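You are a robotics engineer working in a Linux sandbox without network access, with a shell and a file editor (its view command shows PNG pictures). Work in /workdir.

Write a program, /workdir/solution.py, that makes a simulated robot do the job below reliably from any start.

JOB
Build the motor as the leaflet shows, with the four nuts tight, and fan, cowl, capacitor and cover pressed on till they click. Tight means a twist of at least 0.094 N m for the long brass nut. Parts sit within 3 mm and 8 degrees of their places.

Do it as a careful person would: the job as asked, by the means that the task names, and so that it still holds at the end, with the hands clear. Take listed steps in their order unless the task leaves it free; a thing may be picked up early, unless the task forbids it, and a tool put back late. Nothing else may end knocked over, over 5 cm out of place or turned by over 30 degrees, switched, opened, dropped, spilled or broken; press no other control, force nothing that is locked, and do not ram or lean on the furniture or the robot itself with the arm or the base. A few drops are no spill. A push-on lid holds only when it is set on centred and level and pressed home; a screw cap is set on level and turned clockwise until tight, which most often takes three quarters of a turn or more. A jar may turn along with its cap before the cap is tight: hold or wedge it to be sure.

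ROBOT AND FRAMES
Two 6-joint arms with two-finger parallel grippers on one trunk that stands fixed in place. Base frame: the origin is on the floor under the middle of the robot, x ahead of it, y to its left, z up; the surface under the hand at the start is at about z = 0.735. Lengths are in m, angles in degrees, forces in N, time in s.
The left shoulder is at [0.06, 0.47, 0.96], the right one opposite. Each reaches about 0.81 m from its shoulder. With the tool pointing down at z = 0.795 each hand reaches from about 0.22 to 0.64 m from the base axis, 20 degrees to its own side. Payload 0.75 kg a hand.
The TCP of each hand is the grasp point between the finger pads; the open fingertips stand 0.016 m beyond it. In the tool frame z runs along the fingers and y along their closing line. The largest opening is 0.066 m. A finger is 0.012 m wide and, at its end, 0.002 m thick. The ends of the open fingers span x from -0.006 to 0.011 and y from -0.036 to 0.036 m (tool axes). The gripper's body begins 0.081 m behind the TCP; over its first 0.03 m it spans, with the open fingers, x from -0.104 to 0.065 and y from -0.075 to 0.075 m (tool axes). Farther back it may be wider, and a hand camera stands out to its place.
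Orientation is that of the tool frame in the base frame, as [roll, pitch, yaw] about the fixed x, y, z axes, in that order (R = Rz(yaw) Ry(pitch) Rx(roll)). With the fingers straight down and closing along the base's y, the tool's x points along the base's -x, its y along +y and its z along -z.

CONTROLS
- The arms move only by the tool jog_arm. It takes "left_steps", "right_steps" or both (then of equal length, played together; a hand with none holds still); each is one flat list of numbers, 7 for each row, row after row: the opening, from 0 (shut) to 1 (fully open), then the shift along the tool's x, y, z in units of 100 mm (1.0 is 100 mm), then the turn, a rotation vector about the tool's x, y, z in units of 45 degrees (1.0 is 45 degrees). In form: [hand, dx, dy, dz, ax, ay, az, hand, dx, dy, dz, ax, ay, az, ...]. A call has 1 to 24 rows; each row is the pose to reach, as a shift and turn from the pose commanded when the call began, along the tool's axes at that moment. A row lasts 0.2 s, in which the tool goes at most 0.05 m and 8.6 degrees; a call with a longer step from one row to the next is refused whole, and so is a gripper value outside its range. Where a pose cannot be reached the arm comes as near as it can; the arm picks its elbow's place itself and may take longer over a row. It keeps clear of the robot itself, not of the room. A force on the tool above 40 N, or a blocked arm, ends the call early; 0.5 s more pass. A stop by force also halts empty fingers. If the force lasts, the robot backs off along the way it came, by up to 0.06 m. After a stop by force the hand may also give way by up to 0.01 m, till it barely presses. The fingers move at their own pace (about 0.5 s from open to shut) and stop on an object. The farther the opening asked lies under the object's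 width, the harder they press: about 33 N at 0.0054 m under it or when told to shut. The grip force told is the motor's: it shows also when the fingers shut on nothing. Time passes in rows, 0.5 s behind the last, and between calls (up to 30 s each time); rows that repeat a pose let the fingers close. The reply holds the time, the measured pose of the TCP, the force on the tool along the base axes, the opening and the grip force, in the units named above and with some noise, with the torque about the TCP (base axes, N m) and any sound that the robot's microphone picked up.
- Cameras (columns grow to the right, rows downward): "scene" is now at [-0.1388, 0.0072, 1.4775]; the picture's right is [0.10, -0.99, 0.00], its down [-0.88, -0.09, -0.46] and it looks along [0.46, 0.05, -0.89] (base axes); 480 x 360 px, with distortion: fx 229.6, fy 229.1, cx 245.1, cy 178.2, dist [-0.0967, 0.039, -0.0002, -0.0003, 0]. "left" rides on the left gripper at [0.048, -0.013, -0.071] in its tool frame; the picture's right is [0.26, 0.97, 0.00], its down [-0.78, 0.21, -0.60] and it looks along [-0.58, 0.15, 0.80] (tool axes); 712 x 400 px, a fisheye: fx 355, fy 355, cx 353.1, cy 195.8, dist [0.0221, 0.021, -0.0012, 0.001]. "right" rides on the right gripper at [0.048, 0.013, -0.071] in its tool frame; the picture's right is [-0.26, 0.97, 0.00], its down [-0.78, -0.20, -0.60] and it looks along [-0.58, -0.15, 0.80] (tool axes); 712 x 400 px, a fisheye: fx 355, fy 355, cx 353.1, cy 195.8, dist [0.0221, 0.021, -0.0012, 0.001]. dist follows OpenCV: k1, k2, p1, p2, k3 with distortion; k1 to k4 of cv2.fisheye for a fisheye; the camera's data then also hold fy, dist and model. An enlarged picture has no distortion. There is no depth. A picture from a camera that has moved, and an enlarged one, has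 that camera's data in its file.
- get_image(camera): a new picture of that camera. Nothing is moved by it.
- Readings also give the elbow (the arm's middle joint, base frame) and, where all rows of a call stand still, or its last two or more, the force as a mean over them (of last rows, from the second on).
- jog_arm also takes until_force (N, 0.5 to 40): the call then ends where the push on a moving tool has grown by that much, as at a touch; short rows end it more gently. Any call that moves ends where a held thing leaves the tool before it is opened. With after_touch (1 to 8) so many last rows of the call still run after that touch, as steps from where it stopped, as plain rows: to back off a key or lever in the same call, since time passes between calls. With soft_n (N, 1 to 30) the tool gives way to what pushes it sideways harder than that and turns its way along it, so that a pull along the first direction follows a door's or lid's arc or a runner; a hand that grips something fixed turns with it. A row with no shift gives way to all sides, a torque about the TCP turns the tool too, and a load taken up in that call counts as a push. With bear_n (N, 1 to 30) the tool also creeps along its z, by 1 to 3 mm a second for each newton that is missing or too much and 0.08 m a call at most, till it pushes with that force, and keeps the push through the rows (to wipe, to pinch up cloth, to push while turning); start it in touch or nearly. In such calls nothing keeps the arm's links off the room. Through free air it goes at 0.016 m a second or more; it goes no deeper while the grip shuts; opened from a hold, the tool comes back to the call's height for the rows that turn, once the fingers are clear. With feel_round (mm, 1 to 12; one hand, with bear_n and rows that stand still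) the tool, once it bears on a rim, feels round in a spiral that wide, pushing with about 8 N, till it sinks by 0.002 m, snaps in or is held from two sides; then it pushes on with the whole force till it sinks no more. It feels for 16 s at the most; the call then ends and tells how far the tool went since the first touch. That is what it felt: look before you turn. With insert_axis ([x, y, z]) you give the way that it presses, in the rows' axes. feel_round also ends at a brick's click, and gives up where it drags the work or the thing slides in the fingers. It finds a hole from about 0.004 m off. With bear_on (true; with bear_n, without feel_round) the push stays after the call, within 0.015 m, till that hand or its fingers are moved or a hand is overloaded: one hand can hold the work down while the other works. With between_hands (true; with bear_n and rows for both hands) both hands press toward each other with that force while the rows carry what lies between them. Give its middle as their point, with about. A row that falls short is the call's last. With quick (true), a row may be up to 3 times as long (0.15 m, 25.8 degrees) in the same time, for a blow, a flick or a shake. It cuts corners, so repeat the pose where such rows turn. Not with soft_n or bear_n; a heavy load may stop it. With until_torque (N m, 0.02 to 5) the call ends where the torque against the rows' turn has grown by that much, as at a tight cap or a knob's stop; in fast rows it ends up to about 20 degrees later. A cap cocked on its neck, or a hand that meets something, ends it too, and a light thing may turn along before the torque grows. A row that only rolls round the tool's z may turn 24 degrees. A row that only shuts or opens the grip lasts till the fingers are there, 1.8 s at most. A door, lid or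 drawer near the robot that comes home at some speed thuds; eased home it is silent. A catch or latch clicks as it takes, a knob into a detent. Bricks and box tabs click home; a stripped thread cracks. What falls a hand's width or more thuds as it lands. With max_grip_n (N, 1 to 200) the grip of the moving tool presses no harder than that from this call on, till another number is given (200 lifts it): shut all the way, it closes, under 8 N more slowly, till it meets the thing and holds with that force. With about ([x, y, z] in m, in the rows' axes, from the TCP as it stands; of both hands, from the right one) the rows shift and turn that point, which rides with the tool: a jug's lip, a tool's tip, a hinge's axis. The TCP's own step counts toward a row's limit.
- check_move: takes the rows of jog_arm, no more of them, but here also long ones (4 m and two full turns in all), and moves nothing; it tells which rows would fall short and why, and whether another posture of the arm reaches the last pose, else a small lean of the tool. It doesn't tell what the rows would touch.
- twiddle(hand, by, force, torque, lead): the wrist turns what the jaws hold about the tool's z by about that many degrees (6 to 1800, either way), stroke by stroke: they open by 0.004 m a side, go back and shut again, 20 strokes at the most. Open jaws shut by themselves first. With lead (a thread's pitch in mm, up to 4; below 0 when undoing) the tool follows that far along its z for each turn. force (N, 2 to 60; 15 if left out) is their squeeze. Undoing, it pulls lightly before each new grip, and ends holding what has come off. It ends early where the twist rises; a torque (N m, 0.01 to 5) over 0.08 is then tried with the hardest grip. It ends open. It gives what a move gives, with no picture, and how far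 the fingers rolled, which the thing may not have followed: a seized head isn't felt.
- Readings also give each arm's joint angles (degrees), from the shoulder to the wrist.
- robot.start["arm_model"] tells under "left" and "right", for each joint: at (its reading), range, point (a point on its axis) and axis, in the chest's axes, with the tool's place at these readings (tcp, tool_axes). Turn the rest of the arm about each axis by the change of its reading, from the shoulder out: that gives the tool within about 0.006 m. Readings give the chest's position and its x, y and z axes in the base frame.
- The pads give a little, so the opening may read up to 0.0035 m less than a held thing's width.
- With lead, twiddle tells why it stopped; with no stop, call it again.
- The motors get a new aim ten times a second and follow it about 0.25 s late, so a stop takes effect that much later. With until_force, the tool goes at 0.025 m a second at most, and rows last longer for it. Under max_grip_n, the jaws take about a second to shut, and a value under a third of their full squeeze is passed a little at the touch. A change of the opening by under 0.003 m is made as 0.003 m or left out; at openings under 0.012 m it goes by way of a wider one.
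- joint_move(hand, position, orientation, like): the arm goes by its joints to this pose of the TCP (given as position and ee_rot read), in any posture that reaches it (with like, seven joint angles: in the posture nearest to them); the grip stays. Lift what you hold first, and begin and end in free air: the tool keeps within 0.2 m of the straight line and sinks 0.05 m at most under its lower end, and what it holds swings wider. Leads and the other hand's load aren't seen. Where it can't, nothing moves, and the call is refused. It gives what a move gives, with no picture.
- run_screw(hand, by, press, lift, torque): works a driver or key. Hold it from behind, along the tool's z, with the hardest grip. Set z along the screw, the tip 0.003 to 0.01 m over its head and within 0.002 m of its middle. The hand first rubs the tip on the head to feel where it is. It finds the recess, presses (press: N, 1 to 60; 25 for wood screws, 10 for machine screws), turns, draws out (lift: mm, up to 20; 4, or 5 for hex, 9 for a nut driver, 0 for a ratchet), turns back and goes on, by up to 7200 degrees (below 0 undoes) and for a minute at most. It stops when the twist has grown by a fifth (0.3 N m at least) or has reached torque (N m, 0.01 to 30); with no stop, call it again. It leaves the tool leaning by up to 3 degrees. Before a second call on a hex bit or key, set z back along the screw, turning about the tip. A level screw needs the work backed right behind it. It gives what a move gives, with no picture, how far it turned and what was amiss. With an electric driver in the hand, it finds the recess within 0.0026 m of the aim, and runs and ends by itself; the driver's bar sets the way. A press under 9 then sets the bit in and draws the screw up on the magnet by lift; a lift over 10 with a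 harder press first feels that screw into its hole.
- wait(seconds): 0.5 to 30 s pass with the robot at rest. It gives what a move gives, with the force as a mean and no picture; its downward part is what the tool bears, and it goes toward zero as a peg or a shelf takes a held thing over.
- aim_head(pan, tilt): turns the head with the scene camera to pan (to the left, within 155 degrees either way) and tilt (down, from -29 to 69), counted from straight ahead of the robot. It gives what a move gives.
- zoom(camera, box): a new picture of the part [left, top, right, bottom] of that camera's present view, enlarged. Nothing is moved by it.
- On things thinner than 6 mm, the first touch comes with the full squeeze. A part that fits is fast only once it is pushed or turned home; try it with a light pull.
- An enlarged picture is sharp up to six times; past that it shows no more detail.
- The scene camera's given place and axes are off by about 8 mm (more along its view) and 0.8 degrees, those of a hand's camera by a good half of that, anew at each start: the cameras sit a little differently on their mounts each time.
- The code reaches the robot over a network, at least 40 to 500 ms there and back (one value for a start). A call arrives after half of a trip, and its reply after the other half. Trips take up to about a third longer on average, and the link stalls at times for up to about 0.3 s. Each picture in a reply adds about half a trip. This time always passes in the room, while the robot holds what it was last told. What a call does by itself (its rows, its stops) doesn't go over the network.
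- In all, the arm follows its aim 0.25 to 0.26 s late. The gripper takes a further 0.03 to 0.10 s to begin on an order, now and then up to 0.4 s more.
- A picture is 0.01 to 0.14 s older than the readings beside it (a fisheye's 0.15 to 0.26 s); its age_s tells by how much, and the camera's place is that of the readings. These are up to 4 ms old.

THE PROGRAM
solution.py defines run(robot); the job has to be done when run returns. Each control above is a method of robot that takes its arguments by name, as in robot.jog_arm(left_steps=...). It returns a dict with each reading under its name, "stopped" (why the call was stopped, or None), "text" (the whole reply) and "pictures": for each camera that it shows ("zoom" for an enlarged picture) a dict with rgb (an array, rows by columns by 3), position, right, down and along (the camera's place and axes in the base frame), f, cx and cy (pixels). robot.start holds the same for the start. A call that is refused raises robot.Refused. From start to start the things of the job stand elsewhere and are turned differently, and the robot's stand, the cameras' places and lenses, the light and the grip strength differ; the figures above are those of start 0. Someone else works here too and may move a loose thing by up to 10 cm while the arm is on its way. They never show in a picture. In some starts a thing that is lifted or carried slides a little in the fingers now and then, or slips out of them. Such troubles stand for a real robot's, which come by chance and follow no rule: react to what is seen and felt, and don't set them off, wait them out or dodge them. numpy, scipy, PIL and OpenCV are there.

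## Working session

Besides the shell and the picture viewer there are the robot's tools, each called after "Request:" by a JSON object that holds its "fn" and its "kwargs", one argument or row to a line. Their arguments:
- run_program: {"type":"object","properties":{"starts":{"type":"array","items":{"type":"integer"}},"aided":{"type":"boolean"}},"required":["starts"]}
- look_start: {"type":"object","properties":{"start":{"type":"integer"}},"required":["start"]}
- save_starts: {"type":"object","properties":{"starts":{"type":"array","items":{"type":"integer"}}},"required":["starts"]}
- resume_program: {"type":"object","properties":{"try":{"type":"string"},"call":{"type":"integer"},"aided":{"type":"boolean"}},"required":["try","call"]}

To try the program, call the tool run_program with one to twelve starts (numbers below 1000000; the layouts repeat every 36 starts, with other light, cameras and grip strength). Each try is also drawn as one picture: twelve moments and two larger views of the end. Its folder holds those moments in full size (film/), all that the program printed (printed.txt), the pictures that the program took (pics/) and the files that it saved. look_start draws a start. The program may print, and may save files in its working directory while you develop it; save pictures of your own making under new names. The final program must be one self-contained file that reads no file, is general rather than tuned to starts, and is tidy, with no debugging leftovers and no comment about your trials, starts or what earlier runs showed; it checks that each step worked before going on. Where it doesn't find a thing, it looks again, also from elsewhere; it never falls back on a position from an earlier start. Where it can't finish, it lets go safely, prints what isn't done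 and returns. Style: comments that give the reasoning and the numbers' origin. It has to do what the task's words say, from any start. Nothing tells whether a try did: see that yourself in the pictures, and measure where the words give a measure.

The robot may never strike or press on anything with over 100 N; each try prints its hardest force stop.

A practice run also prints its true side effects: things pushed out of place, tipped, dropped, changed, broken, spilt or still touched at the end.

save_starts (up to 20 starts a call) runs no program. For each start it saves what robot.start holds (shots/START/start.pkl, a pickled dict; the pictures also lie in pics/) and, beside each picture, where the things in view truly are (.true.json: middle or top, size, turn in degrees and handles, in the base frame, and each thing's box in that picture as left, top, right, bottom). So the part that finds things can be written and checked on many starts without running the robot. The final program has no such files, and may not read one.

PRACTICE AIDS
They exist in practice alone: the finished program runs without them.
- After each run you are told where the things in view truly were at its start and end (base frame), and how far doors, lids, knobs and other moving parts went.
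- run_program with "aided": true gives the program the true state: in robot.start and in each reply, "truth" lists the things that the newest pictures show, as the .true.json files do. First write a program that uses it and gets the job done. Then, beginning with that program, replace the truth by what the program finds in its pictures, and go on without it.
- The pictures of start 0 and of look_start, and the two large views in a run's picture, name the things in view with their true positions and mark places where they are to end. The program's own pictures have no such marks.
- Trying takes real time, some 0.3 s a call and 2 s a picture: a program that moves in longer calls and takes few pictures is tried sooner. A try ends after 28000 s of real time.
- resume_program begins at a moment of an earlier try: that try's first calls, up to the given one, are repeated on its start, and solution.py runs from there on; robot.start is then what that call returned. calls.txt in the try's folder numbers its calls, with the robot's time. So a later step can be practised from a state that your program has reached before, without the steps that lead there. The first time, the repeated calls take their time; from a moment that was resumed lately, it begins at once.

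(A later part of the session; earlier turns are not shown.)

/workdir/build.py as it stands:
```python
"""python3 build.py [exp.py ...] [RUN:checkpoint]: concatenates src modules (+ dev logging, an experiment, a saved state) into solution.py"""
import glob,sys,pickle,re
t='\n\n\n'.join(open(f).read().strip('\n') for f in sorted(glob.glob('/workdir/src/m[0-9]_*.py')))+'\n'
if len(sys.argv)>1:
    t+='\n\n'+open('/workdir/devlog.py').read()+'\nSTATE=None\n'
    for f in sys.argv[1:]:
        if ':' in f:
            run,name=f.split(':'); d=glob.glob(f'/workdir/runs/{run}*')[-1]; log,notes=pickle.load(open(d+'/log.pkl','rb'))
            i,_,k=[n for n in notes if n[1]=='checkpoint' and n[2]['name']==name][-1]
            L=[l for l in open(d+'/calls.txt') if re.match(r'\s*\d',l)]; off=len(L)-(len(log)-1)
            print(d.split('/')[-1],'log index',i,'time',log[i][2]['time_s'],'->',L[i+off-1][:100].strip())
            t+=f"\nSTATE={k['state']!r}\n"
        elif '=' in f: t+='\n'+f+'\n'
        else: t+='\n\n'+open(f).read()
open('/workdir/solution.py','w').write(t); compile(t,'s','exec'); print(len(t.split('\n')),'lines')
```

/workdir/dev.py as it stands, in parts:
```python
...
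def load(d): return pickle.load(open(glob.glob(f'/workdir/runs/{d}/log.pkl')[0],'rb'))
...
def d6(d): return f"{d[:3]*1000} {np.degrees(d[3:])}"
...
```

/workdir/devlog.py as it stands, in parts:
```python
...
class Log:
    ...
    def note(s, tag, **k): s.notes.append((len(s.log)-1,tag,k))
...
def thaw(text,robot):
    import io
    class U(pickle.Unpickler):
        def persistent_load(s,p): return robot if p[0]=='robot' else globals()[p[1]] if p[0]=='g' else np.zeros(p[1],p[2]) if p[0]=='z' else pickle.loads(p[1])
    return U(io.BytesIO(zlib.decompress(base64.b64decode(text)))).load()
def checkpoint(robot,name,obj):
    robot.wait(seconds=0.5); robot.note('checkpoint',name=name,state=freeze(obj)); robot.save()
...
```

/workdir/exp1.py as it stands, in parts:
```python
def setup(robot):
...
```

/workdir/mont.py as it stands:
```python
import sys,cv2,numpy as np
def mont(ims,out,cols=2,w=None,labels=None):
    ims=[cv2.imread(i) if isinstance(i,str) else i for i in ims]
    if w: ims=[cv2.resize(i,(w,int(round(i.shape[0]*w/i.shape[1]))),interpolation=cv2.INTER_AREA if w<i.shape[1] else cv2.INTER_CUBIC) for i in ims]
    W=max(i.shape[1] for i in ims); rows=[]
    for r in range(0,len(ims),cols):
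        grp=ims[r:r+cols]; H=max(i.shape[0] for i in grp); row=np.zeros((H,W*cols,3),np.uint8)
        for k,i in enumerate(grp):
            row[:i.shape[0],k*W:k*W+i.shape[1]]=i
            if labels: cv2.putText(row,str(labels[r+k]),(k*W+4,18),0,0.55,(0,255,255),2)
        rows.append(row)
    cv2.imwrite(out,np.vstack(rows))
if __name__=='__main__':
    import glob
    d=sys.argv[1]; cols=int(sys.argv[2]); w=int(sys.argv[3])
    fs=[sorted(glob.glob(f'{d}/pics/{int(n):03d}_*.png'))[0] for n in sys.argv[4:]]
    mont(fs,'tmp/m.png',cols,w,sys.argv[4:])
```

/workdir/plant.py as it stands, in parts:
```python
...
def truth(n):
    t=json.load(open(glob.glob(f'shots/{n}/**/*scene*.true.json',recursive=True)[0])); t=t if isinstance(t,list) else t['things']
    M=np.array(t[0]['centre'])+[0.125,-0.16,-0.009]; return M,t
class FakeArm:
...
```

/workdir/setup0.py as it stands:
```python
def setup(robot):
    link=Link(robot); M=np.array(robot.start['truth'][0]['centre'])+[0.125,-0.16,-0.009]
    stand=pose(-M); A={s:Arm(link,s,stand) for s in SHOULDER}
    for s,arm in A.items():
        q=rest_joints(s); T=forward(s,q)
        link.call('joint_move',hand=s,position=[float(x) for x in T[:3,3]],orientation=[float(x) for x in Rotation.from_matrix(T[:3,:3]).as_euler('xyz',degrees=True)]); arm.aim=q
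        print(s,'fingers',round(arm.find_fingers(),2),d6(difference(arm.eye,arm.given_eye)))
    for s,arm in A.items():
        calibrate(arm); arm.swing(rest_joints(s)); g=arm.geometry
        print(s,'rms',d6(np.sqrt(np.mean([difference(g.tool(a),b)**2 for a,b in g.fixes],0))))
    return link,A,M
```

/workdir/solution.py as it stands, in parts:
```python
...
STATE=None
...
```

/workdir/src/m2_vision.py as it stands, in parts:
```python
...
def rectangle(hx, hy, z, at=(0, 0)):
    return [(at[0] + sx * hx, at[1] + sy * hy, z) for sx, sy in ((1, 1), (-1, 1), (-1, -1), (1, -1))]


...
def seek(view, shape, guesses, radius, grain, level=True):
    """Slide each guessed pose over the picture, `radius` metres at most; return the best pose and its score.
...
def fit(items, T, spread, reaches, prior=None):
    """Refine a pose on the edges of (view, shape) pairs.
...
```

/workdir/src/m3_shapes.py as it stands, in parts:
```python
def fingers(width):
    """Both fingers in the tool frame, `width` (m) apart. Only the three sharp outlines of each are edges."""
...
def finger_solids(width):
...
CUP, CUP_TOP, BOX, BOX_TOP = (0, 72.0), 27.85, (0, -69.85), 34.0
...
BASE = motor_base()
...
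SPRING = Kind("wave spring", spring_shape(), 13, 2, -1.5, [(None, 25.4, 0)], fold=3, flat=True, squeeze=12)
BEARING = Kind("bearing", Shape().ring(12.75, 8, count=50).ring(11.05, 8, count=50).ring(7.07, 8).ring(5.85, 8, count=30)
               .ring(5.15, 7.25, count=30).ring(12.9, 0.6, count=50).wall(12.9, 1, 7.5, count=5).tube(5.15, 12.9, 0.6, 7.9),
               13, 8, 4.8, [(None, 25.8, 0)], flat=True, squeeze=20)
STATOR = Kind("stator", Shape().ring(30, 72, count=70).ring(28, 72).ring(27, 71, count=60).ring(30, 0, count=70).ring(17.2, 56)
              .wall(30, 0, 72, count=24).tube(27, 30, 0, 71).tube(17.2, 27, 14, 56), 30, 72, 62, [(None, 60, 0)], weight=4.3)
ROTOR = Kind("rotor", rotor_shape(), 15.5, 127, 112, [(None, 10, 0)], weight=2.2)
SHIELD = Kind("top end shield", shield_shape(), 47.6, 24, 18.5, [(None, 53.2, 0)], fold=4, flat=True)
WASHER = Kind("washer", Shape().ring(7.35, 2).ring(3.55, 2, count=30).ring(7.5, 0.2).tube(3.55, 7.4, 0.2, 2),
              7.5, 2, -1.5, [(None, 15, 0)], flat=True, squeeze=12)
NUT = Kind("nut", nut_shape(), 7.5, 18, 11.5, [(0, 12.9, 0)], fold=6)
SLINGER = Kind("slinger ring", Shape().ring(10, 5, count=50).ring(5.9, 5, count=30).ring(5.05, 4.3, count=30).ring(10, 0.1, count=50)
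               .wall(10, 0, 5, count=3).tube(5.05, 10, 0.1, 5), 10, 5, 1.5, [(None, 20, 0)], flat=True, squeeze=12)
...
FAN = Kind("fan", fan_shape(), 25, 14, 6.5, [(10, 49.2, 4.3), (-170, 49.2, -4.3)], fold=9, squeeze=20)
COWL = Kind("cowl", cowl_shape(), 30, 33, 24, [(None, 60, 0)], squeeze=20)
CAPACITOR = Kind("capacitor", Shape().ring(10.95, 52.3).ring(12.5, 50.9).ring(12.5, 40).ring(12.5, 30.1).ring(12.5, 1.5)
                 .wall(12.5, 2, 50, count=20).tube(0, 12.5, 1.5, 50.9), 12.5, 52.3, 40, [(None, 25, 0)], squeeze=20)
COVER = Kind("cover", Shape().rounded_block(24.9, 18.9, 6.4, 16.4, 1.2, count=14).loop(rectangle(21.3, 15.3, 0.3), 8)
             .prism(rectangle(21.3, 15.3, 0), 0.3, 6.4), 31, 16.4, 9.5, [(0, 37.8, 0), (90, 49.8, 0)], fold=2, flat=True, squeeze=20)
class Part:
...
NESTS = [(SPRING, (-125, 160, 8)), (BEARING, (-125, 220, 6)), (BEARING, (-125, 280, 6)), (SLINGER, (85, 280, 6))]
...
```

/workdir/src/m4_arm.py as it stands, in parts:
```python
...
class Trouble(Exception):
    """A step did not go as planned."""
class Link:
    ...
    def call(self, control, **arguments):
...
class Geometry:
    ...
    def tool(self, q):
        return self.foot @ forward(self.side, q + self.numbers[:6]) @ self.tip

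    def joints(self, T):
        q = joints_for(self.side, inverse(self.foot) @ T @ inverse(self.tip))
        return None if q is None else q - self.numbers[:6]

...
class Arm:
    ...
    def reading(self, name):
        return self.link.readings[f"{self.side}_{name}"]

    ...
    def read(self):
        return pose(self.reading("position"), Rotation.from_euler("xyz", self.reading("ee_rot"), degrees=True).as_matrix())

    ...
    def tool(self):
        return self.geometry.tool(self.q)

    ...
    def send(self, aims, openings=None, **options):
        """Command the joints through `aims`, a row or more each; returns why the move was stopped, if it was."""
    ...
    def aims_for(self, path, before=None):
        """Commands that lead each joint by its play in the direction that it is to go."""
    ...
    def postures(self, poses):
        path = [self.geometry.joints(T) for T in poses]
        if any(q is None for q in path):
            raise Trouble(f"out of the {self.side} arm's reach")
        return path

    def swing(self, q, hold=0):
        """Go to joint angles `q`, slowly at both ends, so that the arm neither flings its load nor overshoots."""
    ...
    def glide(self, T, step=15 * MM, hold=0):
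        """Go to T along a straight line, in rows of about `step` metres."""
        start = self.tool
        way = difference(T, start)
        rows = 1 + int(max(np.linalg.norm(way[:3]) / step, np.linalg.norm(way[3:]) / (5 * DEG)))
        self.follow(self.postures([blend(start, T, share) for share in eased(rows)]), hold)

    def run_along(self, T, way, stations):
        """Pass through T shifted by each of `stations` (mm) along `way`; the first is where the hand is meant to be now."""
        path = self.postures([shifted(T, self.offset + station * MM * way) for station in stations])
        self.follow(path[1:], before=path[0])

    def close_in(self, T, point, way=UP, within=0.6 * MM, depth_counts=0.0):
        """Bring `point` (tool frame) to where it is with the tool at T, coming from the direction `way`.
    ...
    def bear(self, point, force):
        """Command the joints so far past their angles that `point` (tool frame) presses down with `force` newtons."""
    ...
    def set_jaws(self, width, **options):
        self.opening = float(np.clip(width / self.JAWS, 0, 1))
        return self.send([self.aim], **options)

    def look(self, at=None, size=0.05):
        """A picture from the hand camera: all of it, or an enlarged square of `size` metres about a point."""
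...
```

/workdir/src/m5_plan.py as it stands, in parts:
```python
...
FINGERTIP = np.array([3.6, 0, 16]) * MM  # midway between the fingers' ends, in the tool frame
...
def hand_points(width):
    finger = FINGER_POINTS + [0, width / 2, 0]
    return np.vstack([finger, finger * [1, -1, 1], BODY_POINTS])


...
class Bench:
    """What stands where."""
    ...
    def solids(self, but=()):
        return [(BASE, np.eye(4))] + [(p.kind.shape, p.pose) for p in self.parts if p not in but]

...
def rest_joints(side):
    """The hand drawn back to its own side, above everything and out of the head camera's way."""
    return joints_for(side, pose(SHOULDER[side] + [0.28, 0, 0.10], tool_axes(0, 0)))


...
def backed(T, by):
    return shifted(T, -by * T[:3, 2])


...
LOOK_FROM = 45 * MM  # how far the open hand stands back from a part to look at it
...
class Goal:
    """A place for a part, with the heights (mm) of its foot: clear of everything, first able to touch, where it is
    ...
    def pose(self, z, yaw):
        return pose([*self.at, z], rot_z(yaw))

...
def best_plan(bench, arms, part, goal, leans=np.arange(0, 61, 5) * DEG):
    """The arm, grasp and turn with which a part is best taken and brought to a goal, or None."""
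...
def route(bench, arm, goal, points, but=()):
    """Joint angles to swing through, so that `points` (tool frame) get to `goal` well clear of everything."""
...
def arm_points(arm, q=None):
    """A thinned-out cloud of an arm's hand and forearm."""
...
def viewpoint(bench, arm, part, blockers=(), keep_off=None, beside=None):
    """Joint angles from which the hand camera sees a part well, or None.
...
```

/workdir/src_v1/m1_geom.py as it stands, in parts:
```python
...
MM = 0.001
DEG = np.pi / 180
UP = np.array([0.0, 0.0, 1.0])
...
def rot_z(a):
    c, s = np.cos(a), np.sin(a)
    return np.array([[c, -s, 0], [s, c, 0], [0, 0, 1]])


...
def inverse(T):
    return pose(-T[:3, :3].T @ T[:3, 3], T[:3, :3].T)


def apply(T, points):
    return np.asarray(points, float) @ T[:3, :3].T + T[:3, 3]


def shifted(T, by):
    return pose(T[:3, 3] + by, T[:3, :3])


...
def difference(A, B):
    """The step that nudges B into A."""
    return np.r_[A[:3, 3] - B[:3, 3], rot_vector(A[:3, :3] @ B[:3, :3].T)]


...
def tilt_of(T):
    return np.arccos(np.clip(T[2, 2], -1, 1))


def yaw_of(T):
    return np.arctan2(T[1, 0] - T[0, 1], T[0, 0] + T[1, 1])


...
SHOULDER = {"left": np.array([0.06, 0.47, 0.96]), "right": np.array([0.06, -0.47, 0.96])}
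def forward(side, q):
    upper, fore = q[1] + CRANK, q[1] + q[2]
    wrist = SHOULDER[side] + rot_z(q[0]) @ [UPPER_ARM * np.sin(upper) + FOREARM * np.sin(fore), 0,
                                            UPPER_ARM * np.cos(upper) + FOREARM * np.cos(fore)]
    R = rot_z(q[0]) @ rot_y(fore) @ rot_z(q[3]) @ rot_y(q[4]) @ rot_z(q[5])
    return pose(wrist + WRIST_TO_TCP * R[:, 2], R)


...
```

```bash
cd /workdir; cat > src/m7_handle.py <<'E'
# ---------------------------------------------------------------- handling parts

FINE = np.array([2, 1.5, 1, 0.7, 0.5, 0.4]) * MM  # how far edges are sought, round by round


def spread(across, up, tilt, turn):
    return np.array([across * MM, across * MM, up * MM, tilt * DEG, tilt * DEG, turn * DEG])


class Fitter:
    """Both arms at the bench."""

    def __init__(self, link, arms, bench):
        self.link, self.arms, self.bench = link, arms, bench

    def other(self, arm):
        return self.arms[1] if arm is self.arms[0] else self.arms[0]

    def move(self, arm, q):
        points, but = hand_points(arm.width), []
        if arm.load:
            points, but = np.vstack([points, apply(arm.held, arm.load.kind.hull)]), [arm.load]
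        vias = route(self.bench, arm, q, points, but)
        for via in vias:
            arm.swing(via, hold=2 * (via is vias[-1]))

    def park(self, arm):
        if np.abs(arm.q - rest_joints(arm.side)).max() > 5 * DEG:
            self.move(arm, rest_joints(arm.side))

    def view(self, arm, part, margin=12 * MM):
        """An enlarged picture of a part, with all that may hide it."""
        view = arm.look(part.middle, 2 * (np.hypot(part.kind.radius, part.kind.height / 2) + margin))
        other = self.other(arm)
        view.blockers += self.bench.solids([part]) + [(finger_solids(other.width), other.tool)]
        self.link.robot.note("view", camera=view.camera, tool=view.tool, width=arm.width, kind=part.kind.name, T=part.pose)  # DEV
        return view

    def align(self, view, part):
        """Correct a view's camera by what it shows of the motor base."""
        blockers = view.blockers
        view.blockers = [b for b in blockers if b[0] is not BASE] + [(part.kind.shape, part.pose)]
        X, agree = fit([(view, BASE)], np.eye(4), spread(0.7, 0.7, 0.15, 0.15), FINE[1:])
        view.blockers = blockers
        print("    align %.2f" % agree, (apply(X, part.middle) - part.middle) / MM)  # DEV
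        if agree > 0.5:
            view.camera = inverse(X) @ view.camera

    def measure(self, part, views, doubt, guesses=None):
        """Refine a part's pose on views; returns the share of its edges that are seen where they should be."""
        before, doubt = part.pose, np.r_[doubt[:5], doubt[5] if part.kind.fold else 1e-4]
        items = [(view, part.kind.shape) for view in views]
        part.pose, agree = max((fit(items, T, doubt, FINE) for T in guesses or [before]), key=lambda found: found[1])
        print("   measure %.2f" % agree, d6(difference(part.pose, before)), "at", part.pose[:3, 3] / MM, "tilt %.1f" % (tilt_of(part.pose) / DEG))  # DEV
        self.link.robot.note("measure", cameras=[v.camera for v in views], kind=part.kind.name, T=part.pose, agree=agree)  # DEV
        return agree

    def locate(self, arm, part):
        view = self.view(arm, part, 25 * MM)
        turns = np.linspace(-0.5, 0.5, 12, endpoint=False) * 2 * np.pi / part.kind.fold if part.kind.fold else [0]
        part.pose, score = seek(view, part.kind.shape, [part.pose @ pose(R=rot_z(a)) for a in turns], 12 * MM, 0.6 * MM)
        return self.measure(part, [view], spread(3, 0.3, 0.3, 10))

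    def take(self, part, plan):
        arm, grasp = plan.arm, plan.grasp
        self.park(self.other(arm))
        arm.set_jaws(arm.JAWS)
        self.move(arm, arm.geometry.joints(backed(part.pose @ grasp.tool, LOOK_FROM)))
        if self.locate(arm, part) < 0.45:
            raise Trouble(f"the {part.kind.name} is not where it was")
        T = part.pose @ grasp.tool
        arm.set_jaws(grasp.wide)
        arm.close_in(T, grasp.pad, -T[:3, 2], 1.1 * MM, depth_counts=1)
        print("   at grasp", d6(difference(inverse(T) @ arm.tool, np.eye(4))))  # DEV
        arm.set_jaws(0, max_grip_n=part.kind.squeeze)
        print("   width %.1f force %.1f" % (arm.width / MM, arm.reading("finger_force")))  # DEV
        if abs(arm.width - grasp.width) > 4 * MM:
            raise Trouble(f"the fingers missed the {part.kind.name}")
        held = inverse(arm.tool) @ part.pose
        arm.load, arm.held = part, shifted(held, [0, -apply(held, [0, 0, part.kind.grip])[1], 0])
        arm.glide(shifted(arm.tool, (40 if part.kind is ROTOR else 20) * MM * UP), 6 * MM)

    def watch(self, arm, part):
        """Bring the free hand's camera to where it sees a part from another side; returns the arms that see it."""
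        other = self.other(arm)
        q = viewpoint(self.bench, other, part, [(finger_solids(arm.width), arm.tool)], arm_points(arm), (arm.tool @ arm.eye)[:3, 3])
        if q is not None:
            self.move(other, q)
        return [arm] if q is None else [arm, other]

    def views_at_motor(self, part, eyes):
        views = [self.view(eye, part, max(12 * MM, 32 * MM - part.kind.radius)) for eye in eyes]
        for view in views:
            self.align(view, part)
        return views

    def sight_load(self, arm, eyes):
        """Measure how the load sits in the fingers."""
        part = arm.load
        part.pose = arm.tool @ arm.held
        views = self.views_at_motor(part, eyes)
        slid = [seek(view, part.kind.shape, [part.pose], 7 * MM, 0.6 * MM, level=False)[0] for view in views]
        agree = self.measure(part, views, spread(1.5, 1.5, 2, 2), [part.pose] + slid)
        arm.held = inverse(arm.tool) @ part.pose
        return agree

    def bring(self, plan, goal):
        """Carry the load to above its place; returns the arms that have it in view."""
        arm, part = plan.arm, plan.arm.load
        self.move(arm, arm.geometry.joints(goal.pose(goal.clear, plan.yaw) @ inverse(arm.held)))
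        if goal.clear > goal.entry + 30 * MM:
            arm.glide(goal.pose(goal.entry + 28 * MM, plan.yaw) @ inverse(arm.held), 8 * MM)
        part.pose = arm.tool @ arm.held
        return self.watch(arm, part)

    def sink(self, arm, T, depth):
        """Go straight down from T, where a fine approach has ended; returns how much of `depth` is left."""
        gone, helped = 0.0, False
        while gone < depth - 1e-4:
            # The arm gives about 1 mm for 1.7 N, so 6 mm at a time cannot build up much force unnoticed.
            stations = np.linspace(gone, min(gone + 6 * MM, depth), 4)
            arm.run_along(T, -UP, stations / MM)
            gone = stations[-1]
            print("    sink", apply(arm.tool, arm.held[:3, 3]) / MM, "lag %.1f" % ((arm.tool[2, 3] - T[2, 3] + gone) / MM), arm.reading("contact_force"))  # DEV
            if arm.tool[2, 3] - (T[2, 3] - gone) > 3.5 * MM:
                break
        return arm.tool[2, 3] - (T[2, 3] - depth)

    def insert(self, plan, goal, eyes):
        """Lower the load into its place, as far as it goes without force."""
        arm = plan.arm
        for attempt in range(4):
            self.sight_load(arm, eyes)
            T = goal.pose(goal.entry + 2 * MM, plan.yaw) @ inverse(arm.held)
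            arm.close_in(T, arm.held[:3, 3])
            left = self.sink(arm, T, goal.entry + 2 * MM - goal.release + 1 * MM) - 1 * MM
            if left > 2 * MM:
                arm.bear(arm.held[:3, 3], 7)
                left = apply(arm.tool, arm.held[:3, 3])[2] - goal.release
                print("    bear", apply(arm.tool, arm.held[:3, 3]) / MM, arm.reading("contact_force"))  # DEV
            if left < 2 * MM or getattr(goal, "explore", False):
                return
            arm.glide(goal.pose(goal.entry + 28 * MM, plan.yaw) @ inverse(arm.held), 6 * MM)
        raise Trouble(f"the {goal.kind.name} does not go in")

    def press(self, arm, point, most):
        """Press down harder and harder, up to `most` newtons or a click; returns whether it clicked."""
        force = 6.0
        for _ in range(9):
            arm.bear(point, force)
            print("    press %.0f" % force, apply(arm.tool, point) / MM, arm.reading("contact_force"))  # DEV
            if "click" in self.link.readings["text"] or arm.borne > most - 2:
                break
            force += np.clip(most - arm.borne, 2, 6)
        clicked = "click" in self.link.readings["text"]
        arm.bear(point, 0)
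        return clicked

    def let_go(self, arm, grasp, rise):
        arm.load = None
        arm.set_jaws(grasp.loose)
        arm.glide(shifted(arm.tool, rise * UP), 6 * MM, hold=1)

    def above_home(self, part, goal, eyes):
        """How far a part that has been let go stands above its place, in metres; None if it is not seen there."""
        yaw = yaw_of(part.pose)
        part.pose = goal.pose(goal.home, yaw)
        heights = np.arange(goal.home, max(goal.entry, goal.release) + 2 * MM, 2.5 * MM)[:8]
        agree = self.measure(part, self.views_at_motor(part, eyes), spread(0.6, 2, 3, 3), [goal.pose(z, yaw) for z in heights])
        return part.pose[2, 3] - goal.home + part.kind.radius * max(0, tilt_of(part.pose) - 2 * DEG) if agree > 0.45 else None

    def tamp(self, plan, goal, part, most):
        """Press on a part's top with the fingertips."""
        arm, grasp = plan.arm, plan.grasp
        corner = FINGERTIP + [6.5 * MM * min(1, grasp.lean / (8 * DEG)), 0, 0]
        R = rot_z(plan.yaw) @ grasp.tool[:3, :3]
        T = pose([*goal.at, part.pose[2, 3] + part.kind.height + 3 * MM] - R @ corner, R)
        arm.set_jaws(goal.tamp * MM)
        arm.close_in(T, corner, within=0.9 * MM)
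        arm.run_along(T, -UP, (0, 2, 4, 5))
        clicked = self.press(arm, corner, most)
        arm.glide(shifted(arm.tool, 22 * MM * UP), 6 * MM, hold=1)
        arm.set_jaws(grasp.loose)
        return clicked

    def stroke(self, plan, goal, z, fresh):
        """Turn the nut whose foot is at height z by one flat, after a new grip unless the grip is `fresh`."""
        arm, grasp = plan.arm, plan.grasp
        path = arm.postures([goal.pose(z, plan.yaw - turn) @ grasp.tool for turn in np.linspace(0, goal.sweep, 9)])
        aims, openings = [], []
        if not fresh:
            back = arm.aims_for(path[-2::-1], path[-1])
            aims = [arm.aim] + back + back[-1:] * 2
            openings = [(grasp.width + 8 * MM) / arm.JAWS] * (len(aims) - 1) + [0]
        forth = arm.aims_for(path[1:], path[0])
        stopped = arm.send(aims + forth, openings + [0] * len(forth))
        lag = difference(forward(arm.side, path[-1]), forward(arm.side, arm.q))
        print("    stroke t %.0f w %.1f f %.0f" % (self.link.readings["time_s"], arm.width / MM, arm.reading("finger_force")), d6(lag), "roll %.2f" % ((path[-1] - arm.q)[5] / DEG), arm.reading("contact_force"), arm.reading("ft_torque"), stopped or "")  # DEV
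E
cat > exp4.py <<'E'
KN={'wave spring':SPRING,'small ball bearing':BEARING,'small stator':STATOR,'small rotor':ROTOR,'top end shield':SHIELD,'tie rod washer':WASHER,'slinger ring':SLINGER,'long brass nut':NUT,'cooling fan':FAN,'fan cowl':COWL,'white capacitor':CAPACITOR}
def from_truth(b,truth,M):
    for x in truth:
        if x['name'] in KN:
            k=KN[x['name']]; T=pose(np.array(x['centre'])-M-k.middle,rot_z(x['yaw']*DEG))
            if any(kk is k for kk,p in NESTS) or np.linalg.norm(T[:2,3])<.05: continue
            c=sorted([q for q in b.parts if q.kind is k and not q.fitted],key=lambda q:np.linalg.norm(q.pose[:2,3]-T[:2,3]))
            if c and (k is not NUT or np.linalg.norm(c[0].pose[:2,3]-T[:2,3])<.01 or len([q for q in b.parts if q.kind is k])==4): c[0].pose=T
            else: b.parts.append(Part(k,T))
def begin(robot):
    if STATE:
        f=thaw(STATE,robot); (f[0] if isinstance(f,tuple) else f).link.readings=robot.start; return f
    link,A,M=setup(robot); b=Bench(pose(-M))
    for k,p in NESTS: b.parts.append(Part(k,pose(np.array(p)*MM,rot_z(55*DEG))))
    from_truth(b,robot.start['truth'],M)
    if abs(M[0]-.392)<.01:
        for k,p,y in ((COWL,(50.8,-160.8,0),0),(CAPACITOR,(-80.9,-102.3,0),0),(COVER,(-70,-183.1,0),114)):
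            if not any(q.kind is k for q in b.parts): b.parts.append(Part(k,pose(np.array(p)*MM,rot_z(y*DEG))))
    f=Fitter(link,list(A.values()),b); f.step=0; f.M=M; checkpoint(robot,'cal',f); return f
RODS=[p[:2] for p in rectangle(28,28,0)]
STEPS=[Goal(SPRING,(0,0),147,53,55,42),Goal(BEARING,(0,0),147,51.2,48,43.5,tamp=15),Goal(STATOR,(0,0),147,46.75,41.65,41.65),Goal(ROTOR,(0,0),147,59,16.5,16.5),
       Goal(BEARING,(0,0),172,143.5,102.5,102.5,tamp=15),Goal(SHIELD,(0,0),165,135,103.6,103.6,4,tamp=30)]
STEPS+=[Goal(WASHER,r,160,131.9,126.5,119.65) for r in RODS]+[Goal(NUT,r,160,131.9,130,121.65,sweep=60*DEG) for r in RODS]
STEPS+=[Goal(SLINGER,(0,0),172,143.5,127.7,127.7,tamp=12.5),Goal(FAN,(0,0),172,143.5,133,133,tamp=4,clicks=True),Goal(COWL,(0,0),172,147,119.65,119.65,tamp=20,clicks=True),
        Goal(CAPACITOR,CUP,58,27.85,8,8,tamp=8,clicks=True),Goal(COVER,BOX,64,34,27.6,27.6,2,tamp=20,clicks=True)]
UNTIL=10
def one(f,robot):
    goal=STEPS[f.step]; kind=goal.kind
    plans=[(best_plan(f.bench,f.arms,p,goal),p) for p in f.bench.parts if p.kind is kind and not p.fitted]
    plan,part=min([x for x in plans if x[0]],key=lambda x:x[0].cost); arm=plan.arm; T=goal.pose(0,plan.yaw)@plan.grasp.tool
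    print(f.step,kind.name,arm.side,'lean %.0f heading %.0f cost %.1f t %.0f'%(plan.grasp.lean/DEG,np.degrees(np.arctan2(-T[0,1],T[1,1])),plan.cost,f.link.readings['time_s']))
    f.take(part,plan); eyes=f.bring(plan,goal); goal.explore=goal.clicks or kind is NUT
    if goal.explore: checkpoint(robot,f'over{f.step}',(f,plan,eyes))
    f.insert(plan,goal,eyes)
    if kind is NUT:
        z=apply(arm.tool,arm.held[:3,3])[2]
        for k in range(NSTROKES):
            f.stroke(plan,goal,z-1*MM,k==0)
            if k%6==0:
                part.pose=goal.pose(z,plan.yaw); f.measure(part,f.views_at_motor(part,eyes),spread(.4,2,1,5),[goal.pose(z-d*MM,plan.yaw) for d in (0,2,4)]); z=part.pose[2,3]
            if arm.width>13.6*MM and k>3: break
    elif goal.clicks: print('   clicked',f.press(arm,plan.grasp.pad,28))
    elif goal.release==goal.home: f.press(arm,plan.grasp.pad,6)
    part.pose=arm.tool@arm.held
    f.let_go(arm,plan.grasp,max(22*MM,goal.entry+14*MM-goal.release if kind is not COWL else 0))
    gap=f.above_home(part,goal,eyes)
    if goal.tamp and (gap is None or gap>1.2*MM):
        print('   tamp',f.tamp(plan,goal,part,28 if goal.clicks else 10)); gap=f.above_home(part,goal,eyes)
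    print('  => gap',None if gap is None else round(gap/MM,1))
    part.pose=goal.pose(goal.home,plan.yaw); part.fitted=True
    z=apply(arm.tool,FINGERTIP)[2]
    if z<.14 and goal.at@goal.at<.002: arm.glide(shifted(arm.tool,(.15-z)*UP),8*MM)
NSTROKES=19
def main(robot):
    f=begin(robot)
    while f.step<UNTIL:
        try: one(f,robot)
        except Trouble as t:
            print('TROUBLE',t)
            if 'not where' not in str(t) or getattr(f,'lost',0)>2: raise
            f.lost=getattr(f,'lost',0)+1
            for a in f.arms: f.park(a)
            f.link.call('aim_head',pan=4,tilt=52); from_truth(f.bench,f.link.call('get_image',camera='scene')['truth'],f.M); continue
        f.step+=1; checkpoint(robot,f'done{f.step}',f)
E
cat > plant2.py <<'E'
from dev import *
from plant import truth,FakeArm
exec(open('exp4.py').read())
for n in map(int,sys.argv[1:]):
    M,t=truth(n); b=Bench(pose(-M)); A=[FakeArm(s,pose(-M)) for s in SHOULDER]
    for k,p in NESTS: b.parts.append(Part(k,pose(np.array(p)*MM,rot_z(55*DEG))))
    from_truth(b,t,M)
    for k,p,y in ((FAN,(120,-260,0),0),(COWL,(50.8,-160.8,0),0),(CAPACITOR,(-80.9,-102.3,0),0),(COVER,(-70,-183.1,0),114)):
        if not any(q.kind is k for q in b.parts): b.parts.append(Part(k,pose(np.array(p)*MM,rot_z(y*DEG))))
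    out=[]; t0=time.time()
    for g in STEPS:
        k=g.kind; c=[p for p in b.parts if p.kind is k and not p.fitted]
        if not c: continue
        pl,p=min([(best_plan(b,A,p,g),p) for p in c],key=lambda x:x[0].cost if x[0] else 1e9)
        if pl: T=g.pose(0,pl.yaw)@pl.grasp.tool; out.append(f"{k.name[:4]} {pl.arm.side[0]}{pl.grasp.lean/DEG:.0f}/{np.degrees(np.arctan2(-T[0,1],T[1,1])):.0f} {pl.cost:.0f}")
        else: out.append(k.name[:4]+' NONE')
        p.pose=g.pose(g.home,0); p.fitted=True
    print(n,M[:2],'%.0fs'%(time.time()-t0),' | '.join(out),flush=True)
E
python3 plant2.py 0 7 & python3 plant2.py 14 1; wait
```

```text
14 [0.44 0.  ] 20s wave r35/45 6 | bear l35/-45 5 | stat l20/-90 1 | roto l25/-53 1 | bear l15/-53 1 | top  l20/-23 1 | wash r25/53 2 | wash r20/97 1 | wash r5/52 0 | wash r20/98 2 | nut l15/-15 0 | nut r20/83 1 | nut r10/82 0 | nut r15/75 1 | slin l15/-53 0 | fan l25/-67 1 | cowl r20/53 0 | capa l20/-53 1 | cove r15/90 2
0 [0.39 0.05] 29s wave l5/-90 5 | bear l5/-90 4 | stat l0/-83 0 | roto l5/-53 0 | bear l0/-53 0 | top  l10/-15 1 | wash r30/60 2 | wash r25/98 2 | wash r10/53 1 | wash r20/98 2 | nut l0/-15 0 | nut r25/90 2 | nut r10/90 0 | nut r15/75 1 | slin l0/-53 0 | fan r20/83 1 | cowl r20/60 0 | capa l10/-67 0 | cove r15/90 2
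1 [0.49 0.05] 18s wave l35/-45 5 | bear l35/-45 5 | stat l25/-0 2 | roto l25/-45 1 | bear l15/-45 1 | top  l20/-68 1 | wash l30/-90 2 | wash r40/22 4 | wash r25/53 2 | wash r35/75 4 | nut r50/82 6 | nut r40/83 3 | nut r25/75 2 | slin l15/-45 0 | fan r35/52 2 | cowl l25/-45 1 | capa l15/-60 1 | cove r20/90 1
7 [ 0.54 -0.05] 15s wave l40/-45 3 | bear l40/-45 4 | stat r35/-0 2 | roto l50/-30 4 | bear l45/-53 3 | top  l45/-23 7 | wash r35/45 2 | wash r25/15 2 | wash r15/38 1 | wash r30/75 3 | nut r40/75 3 | nut r25/68 1 | nut l50/-22 5 | slin l45/-45 4 | fan r25/53 1 | cowl r25/52 1 | capa l50/-98 6 | cove r15/90 1
```

```bash
cd /workdir; python3 build.py setup0.py exp4.py UNTIL=11
```

```text
1523 lines
```

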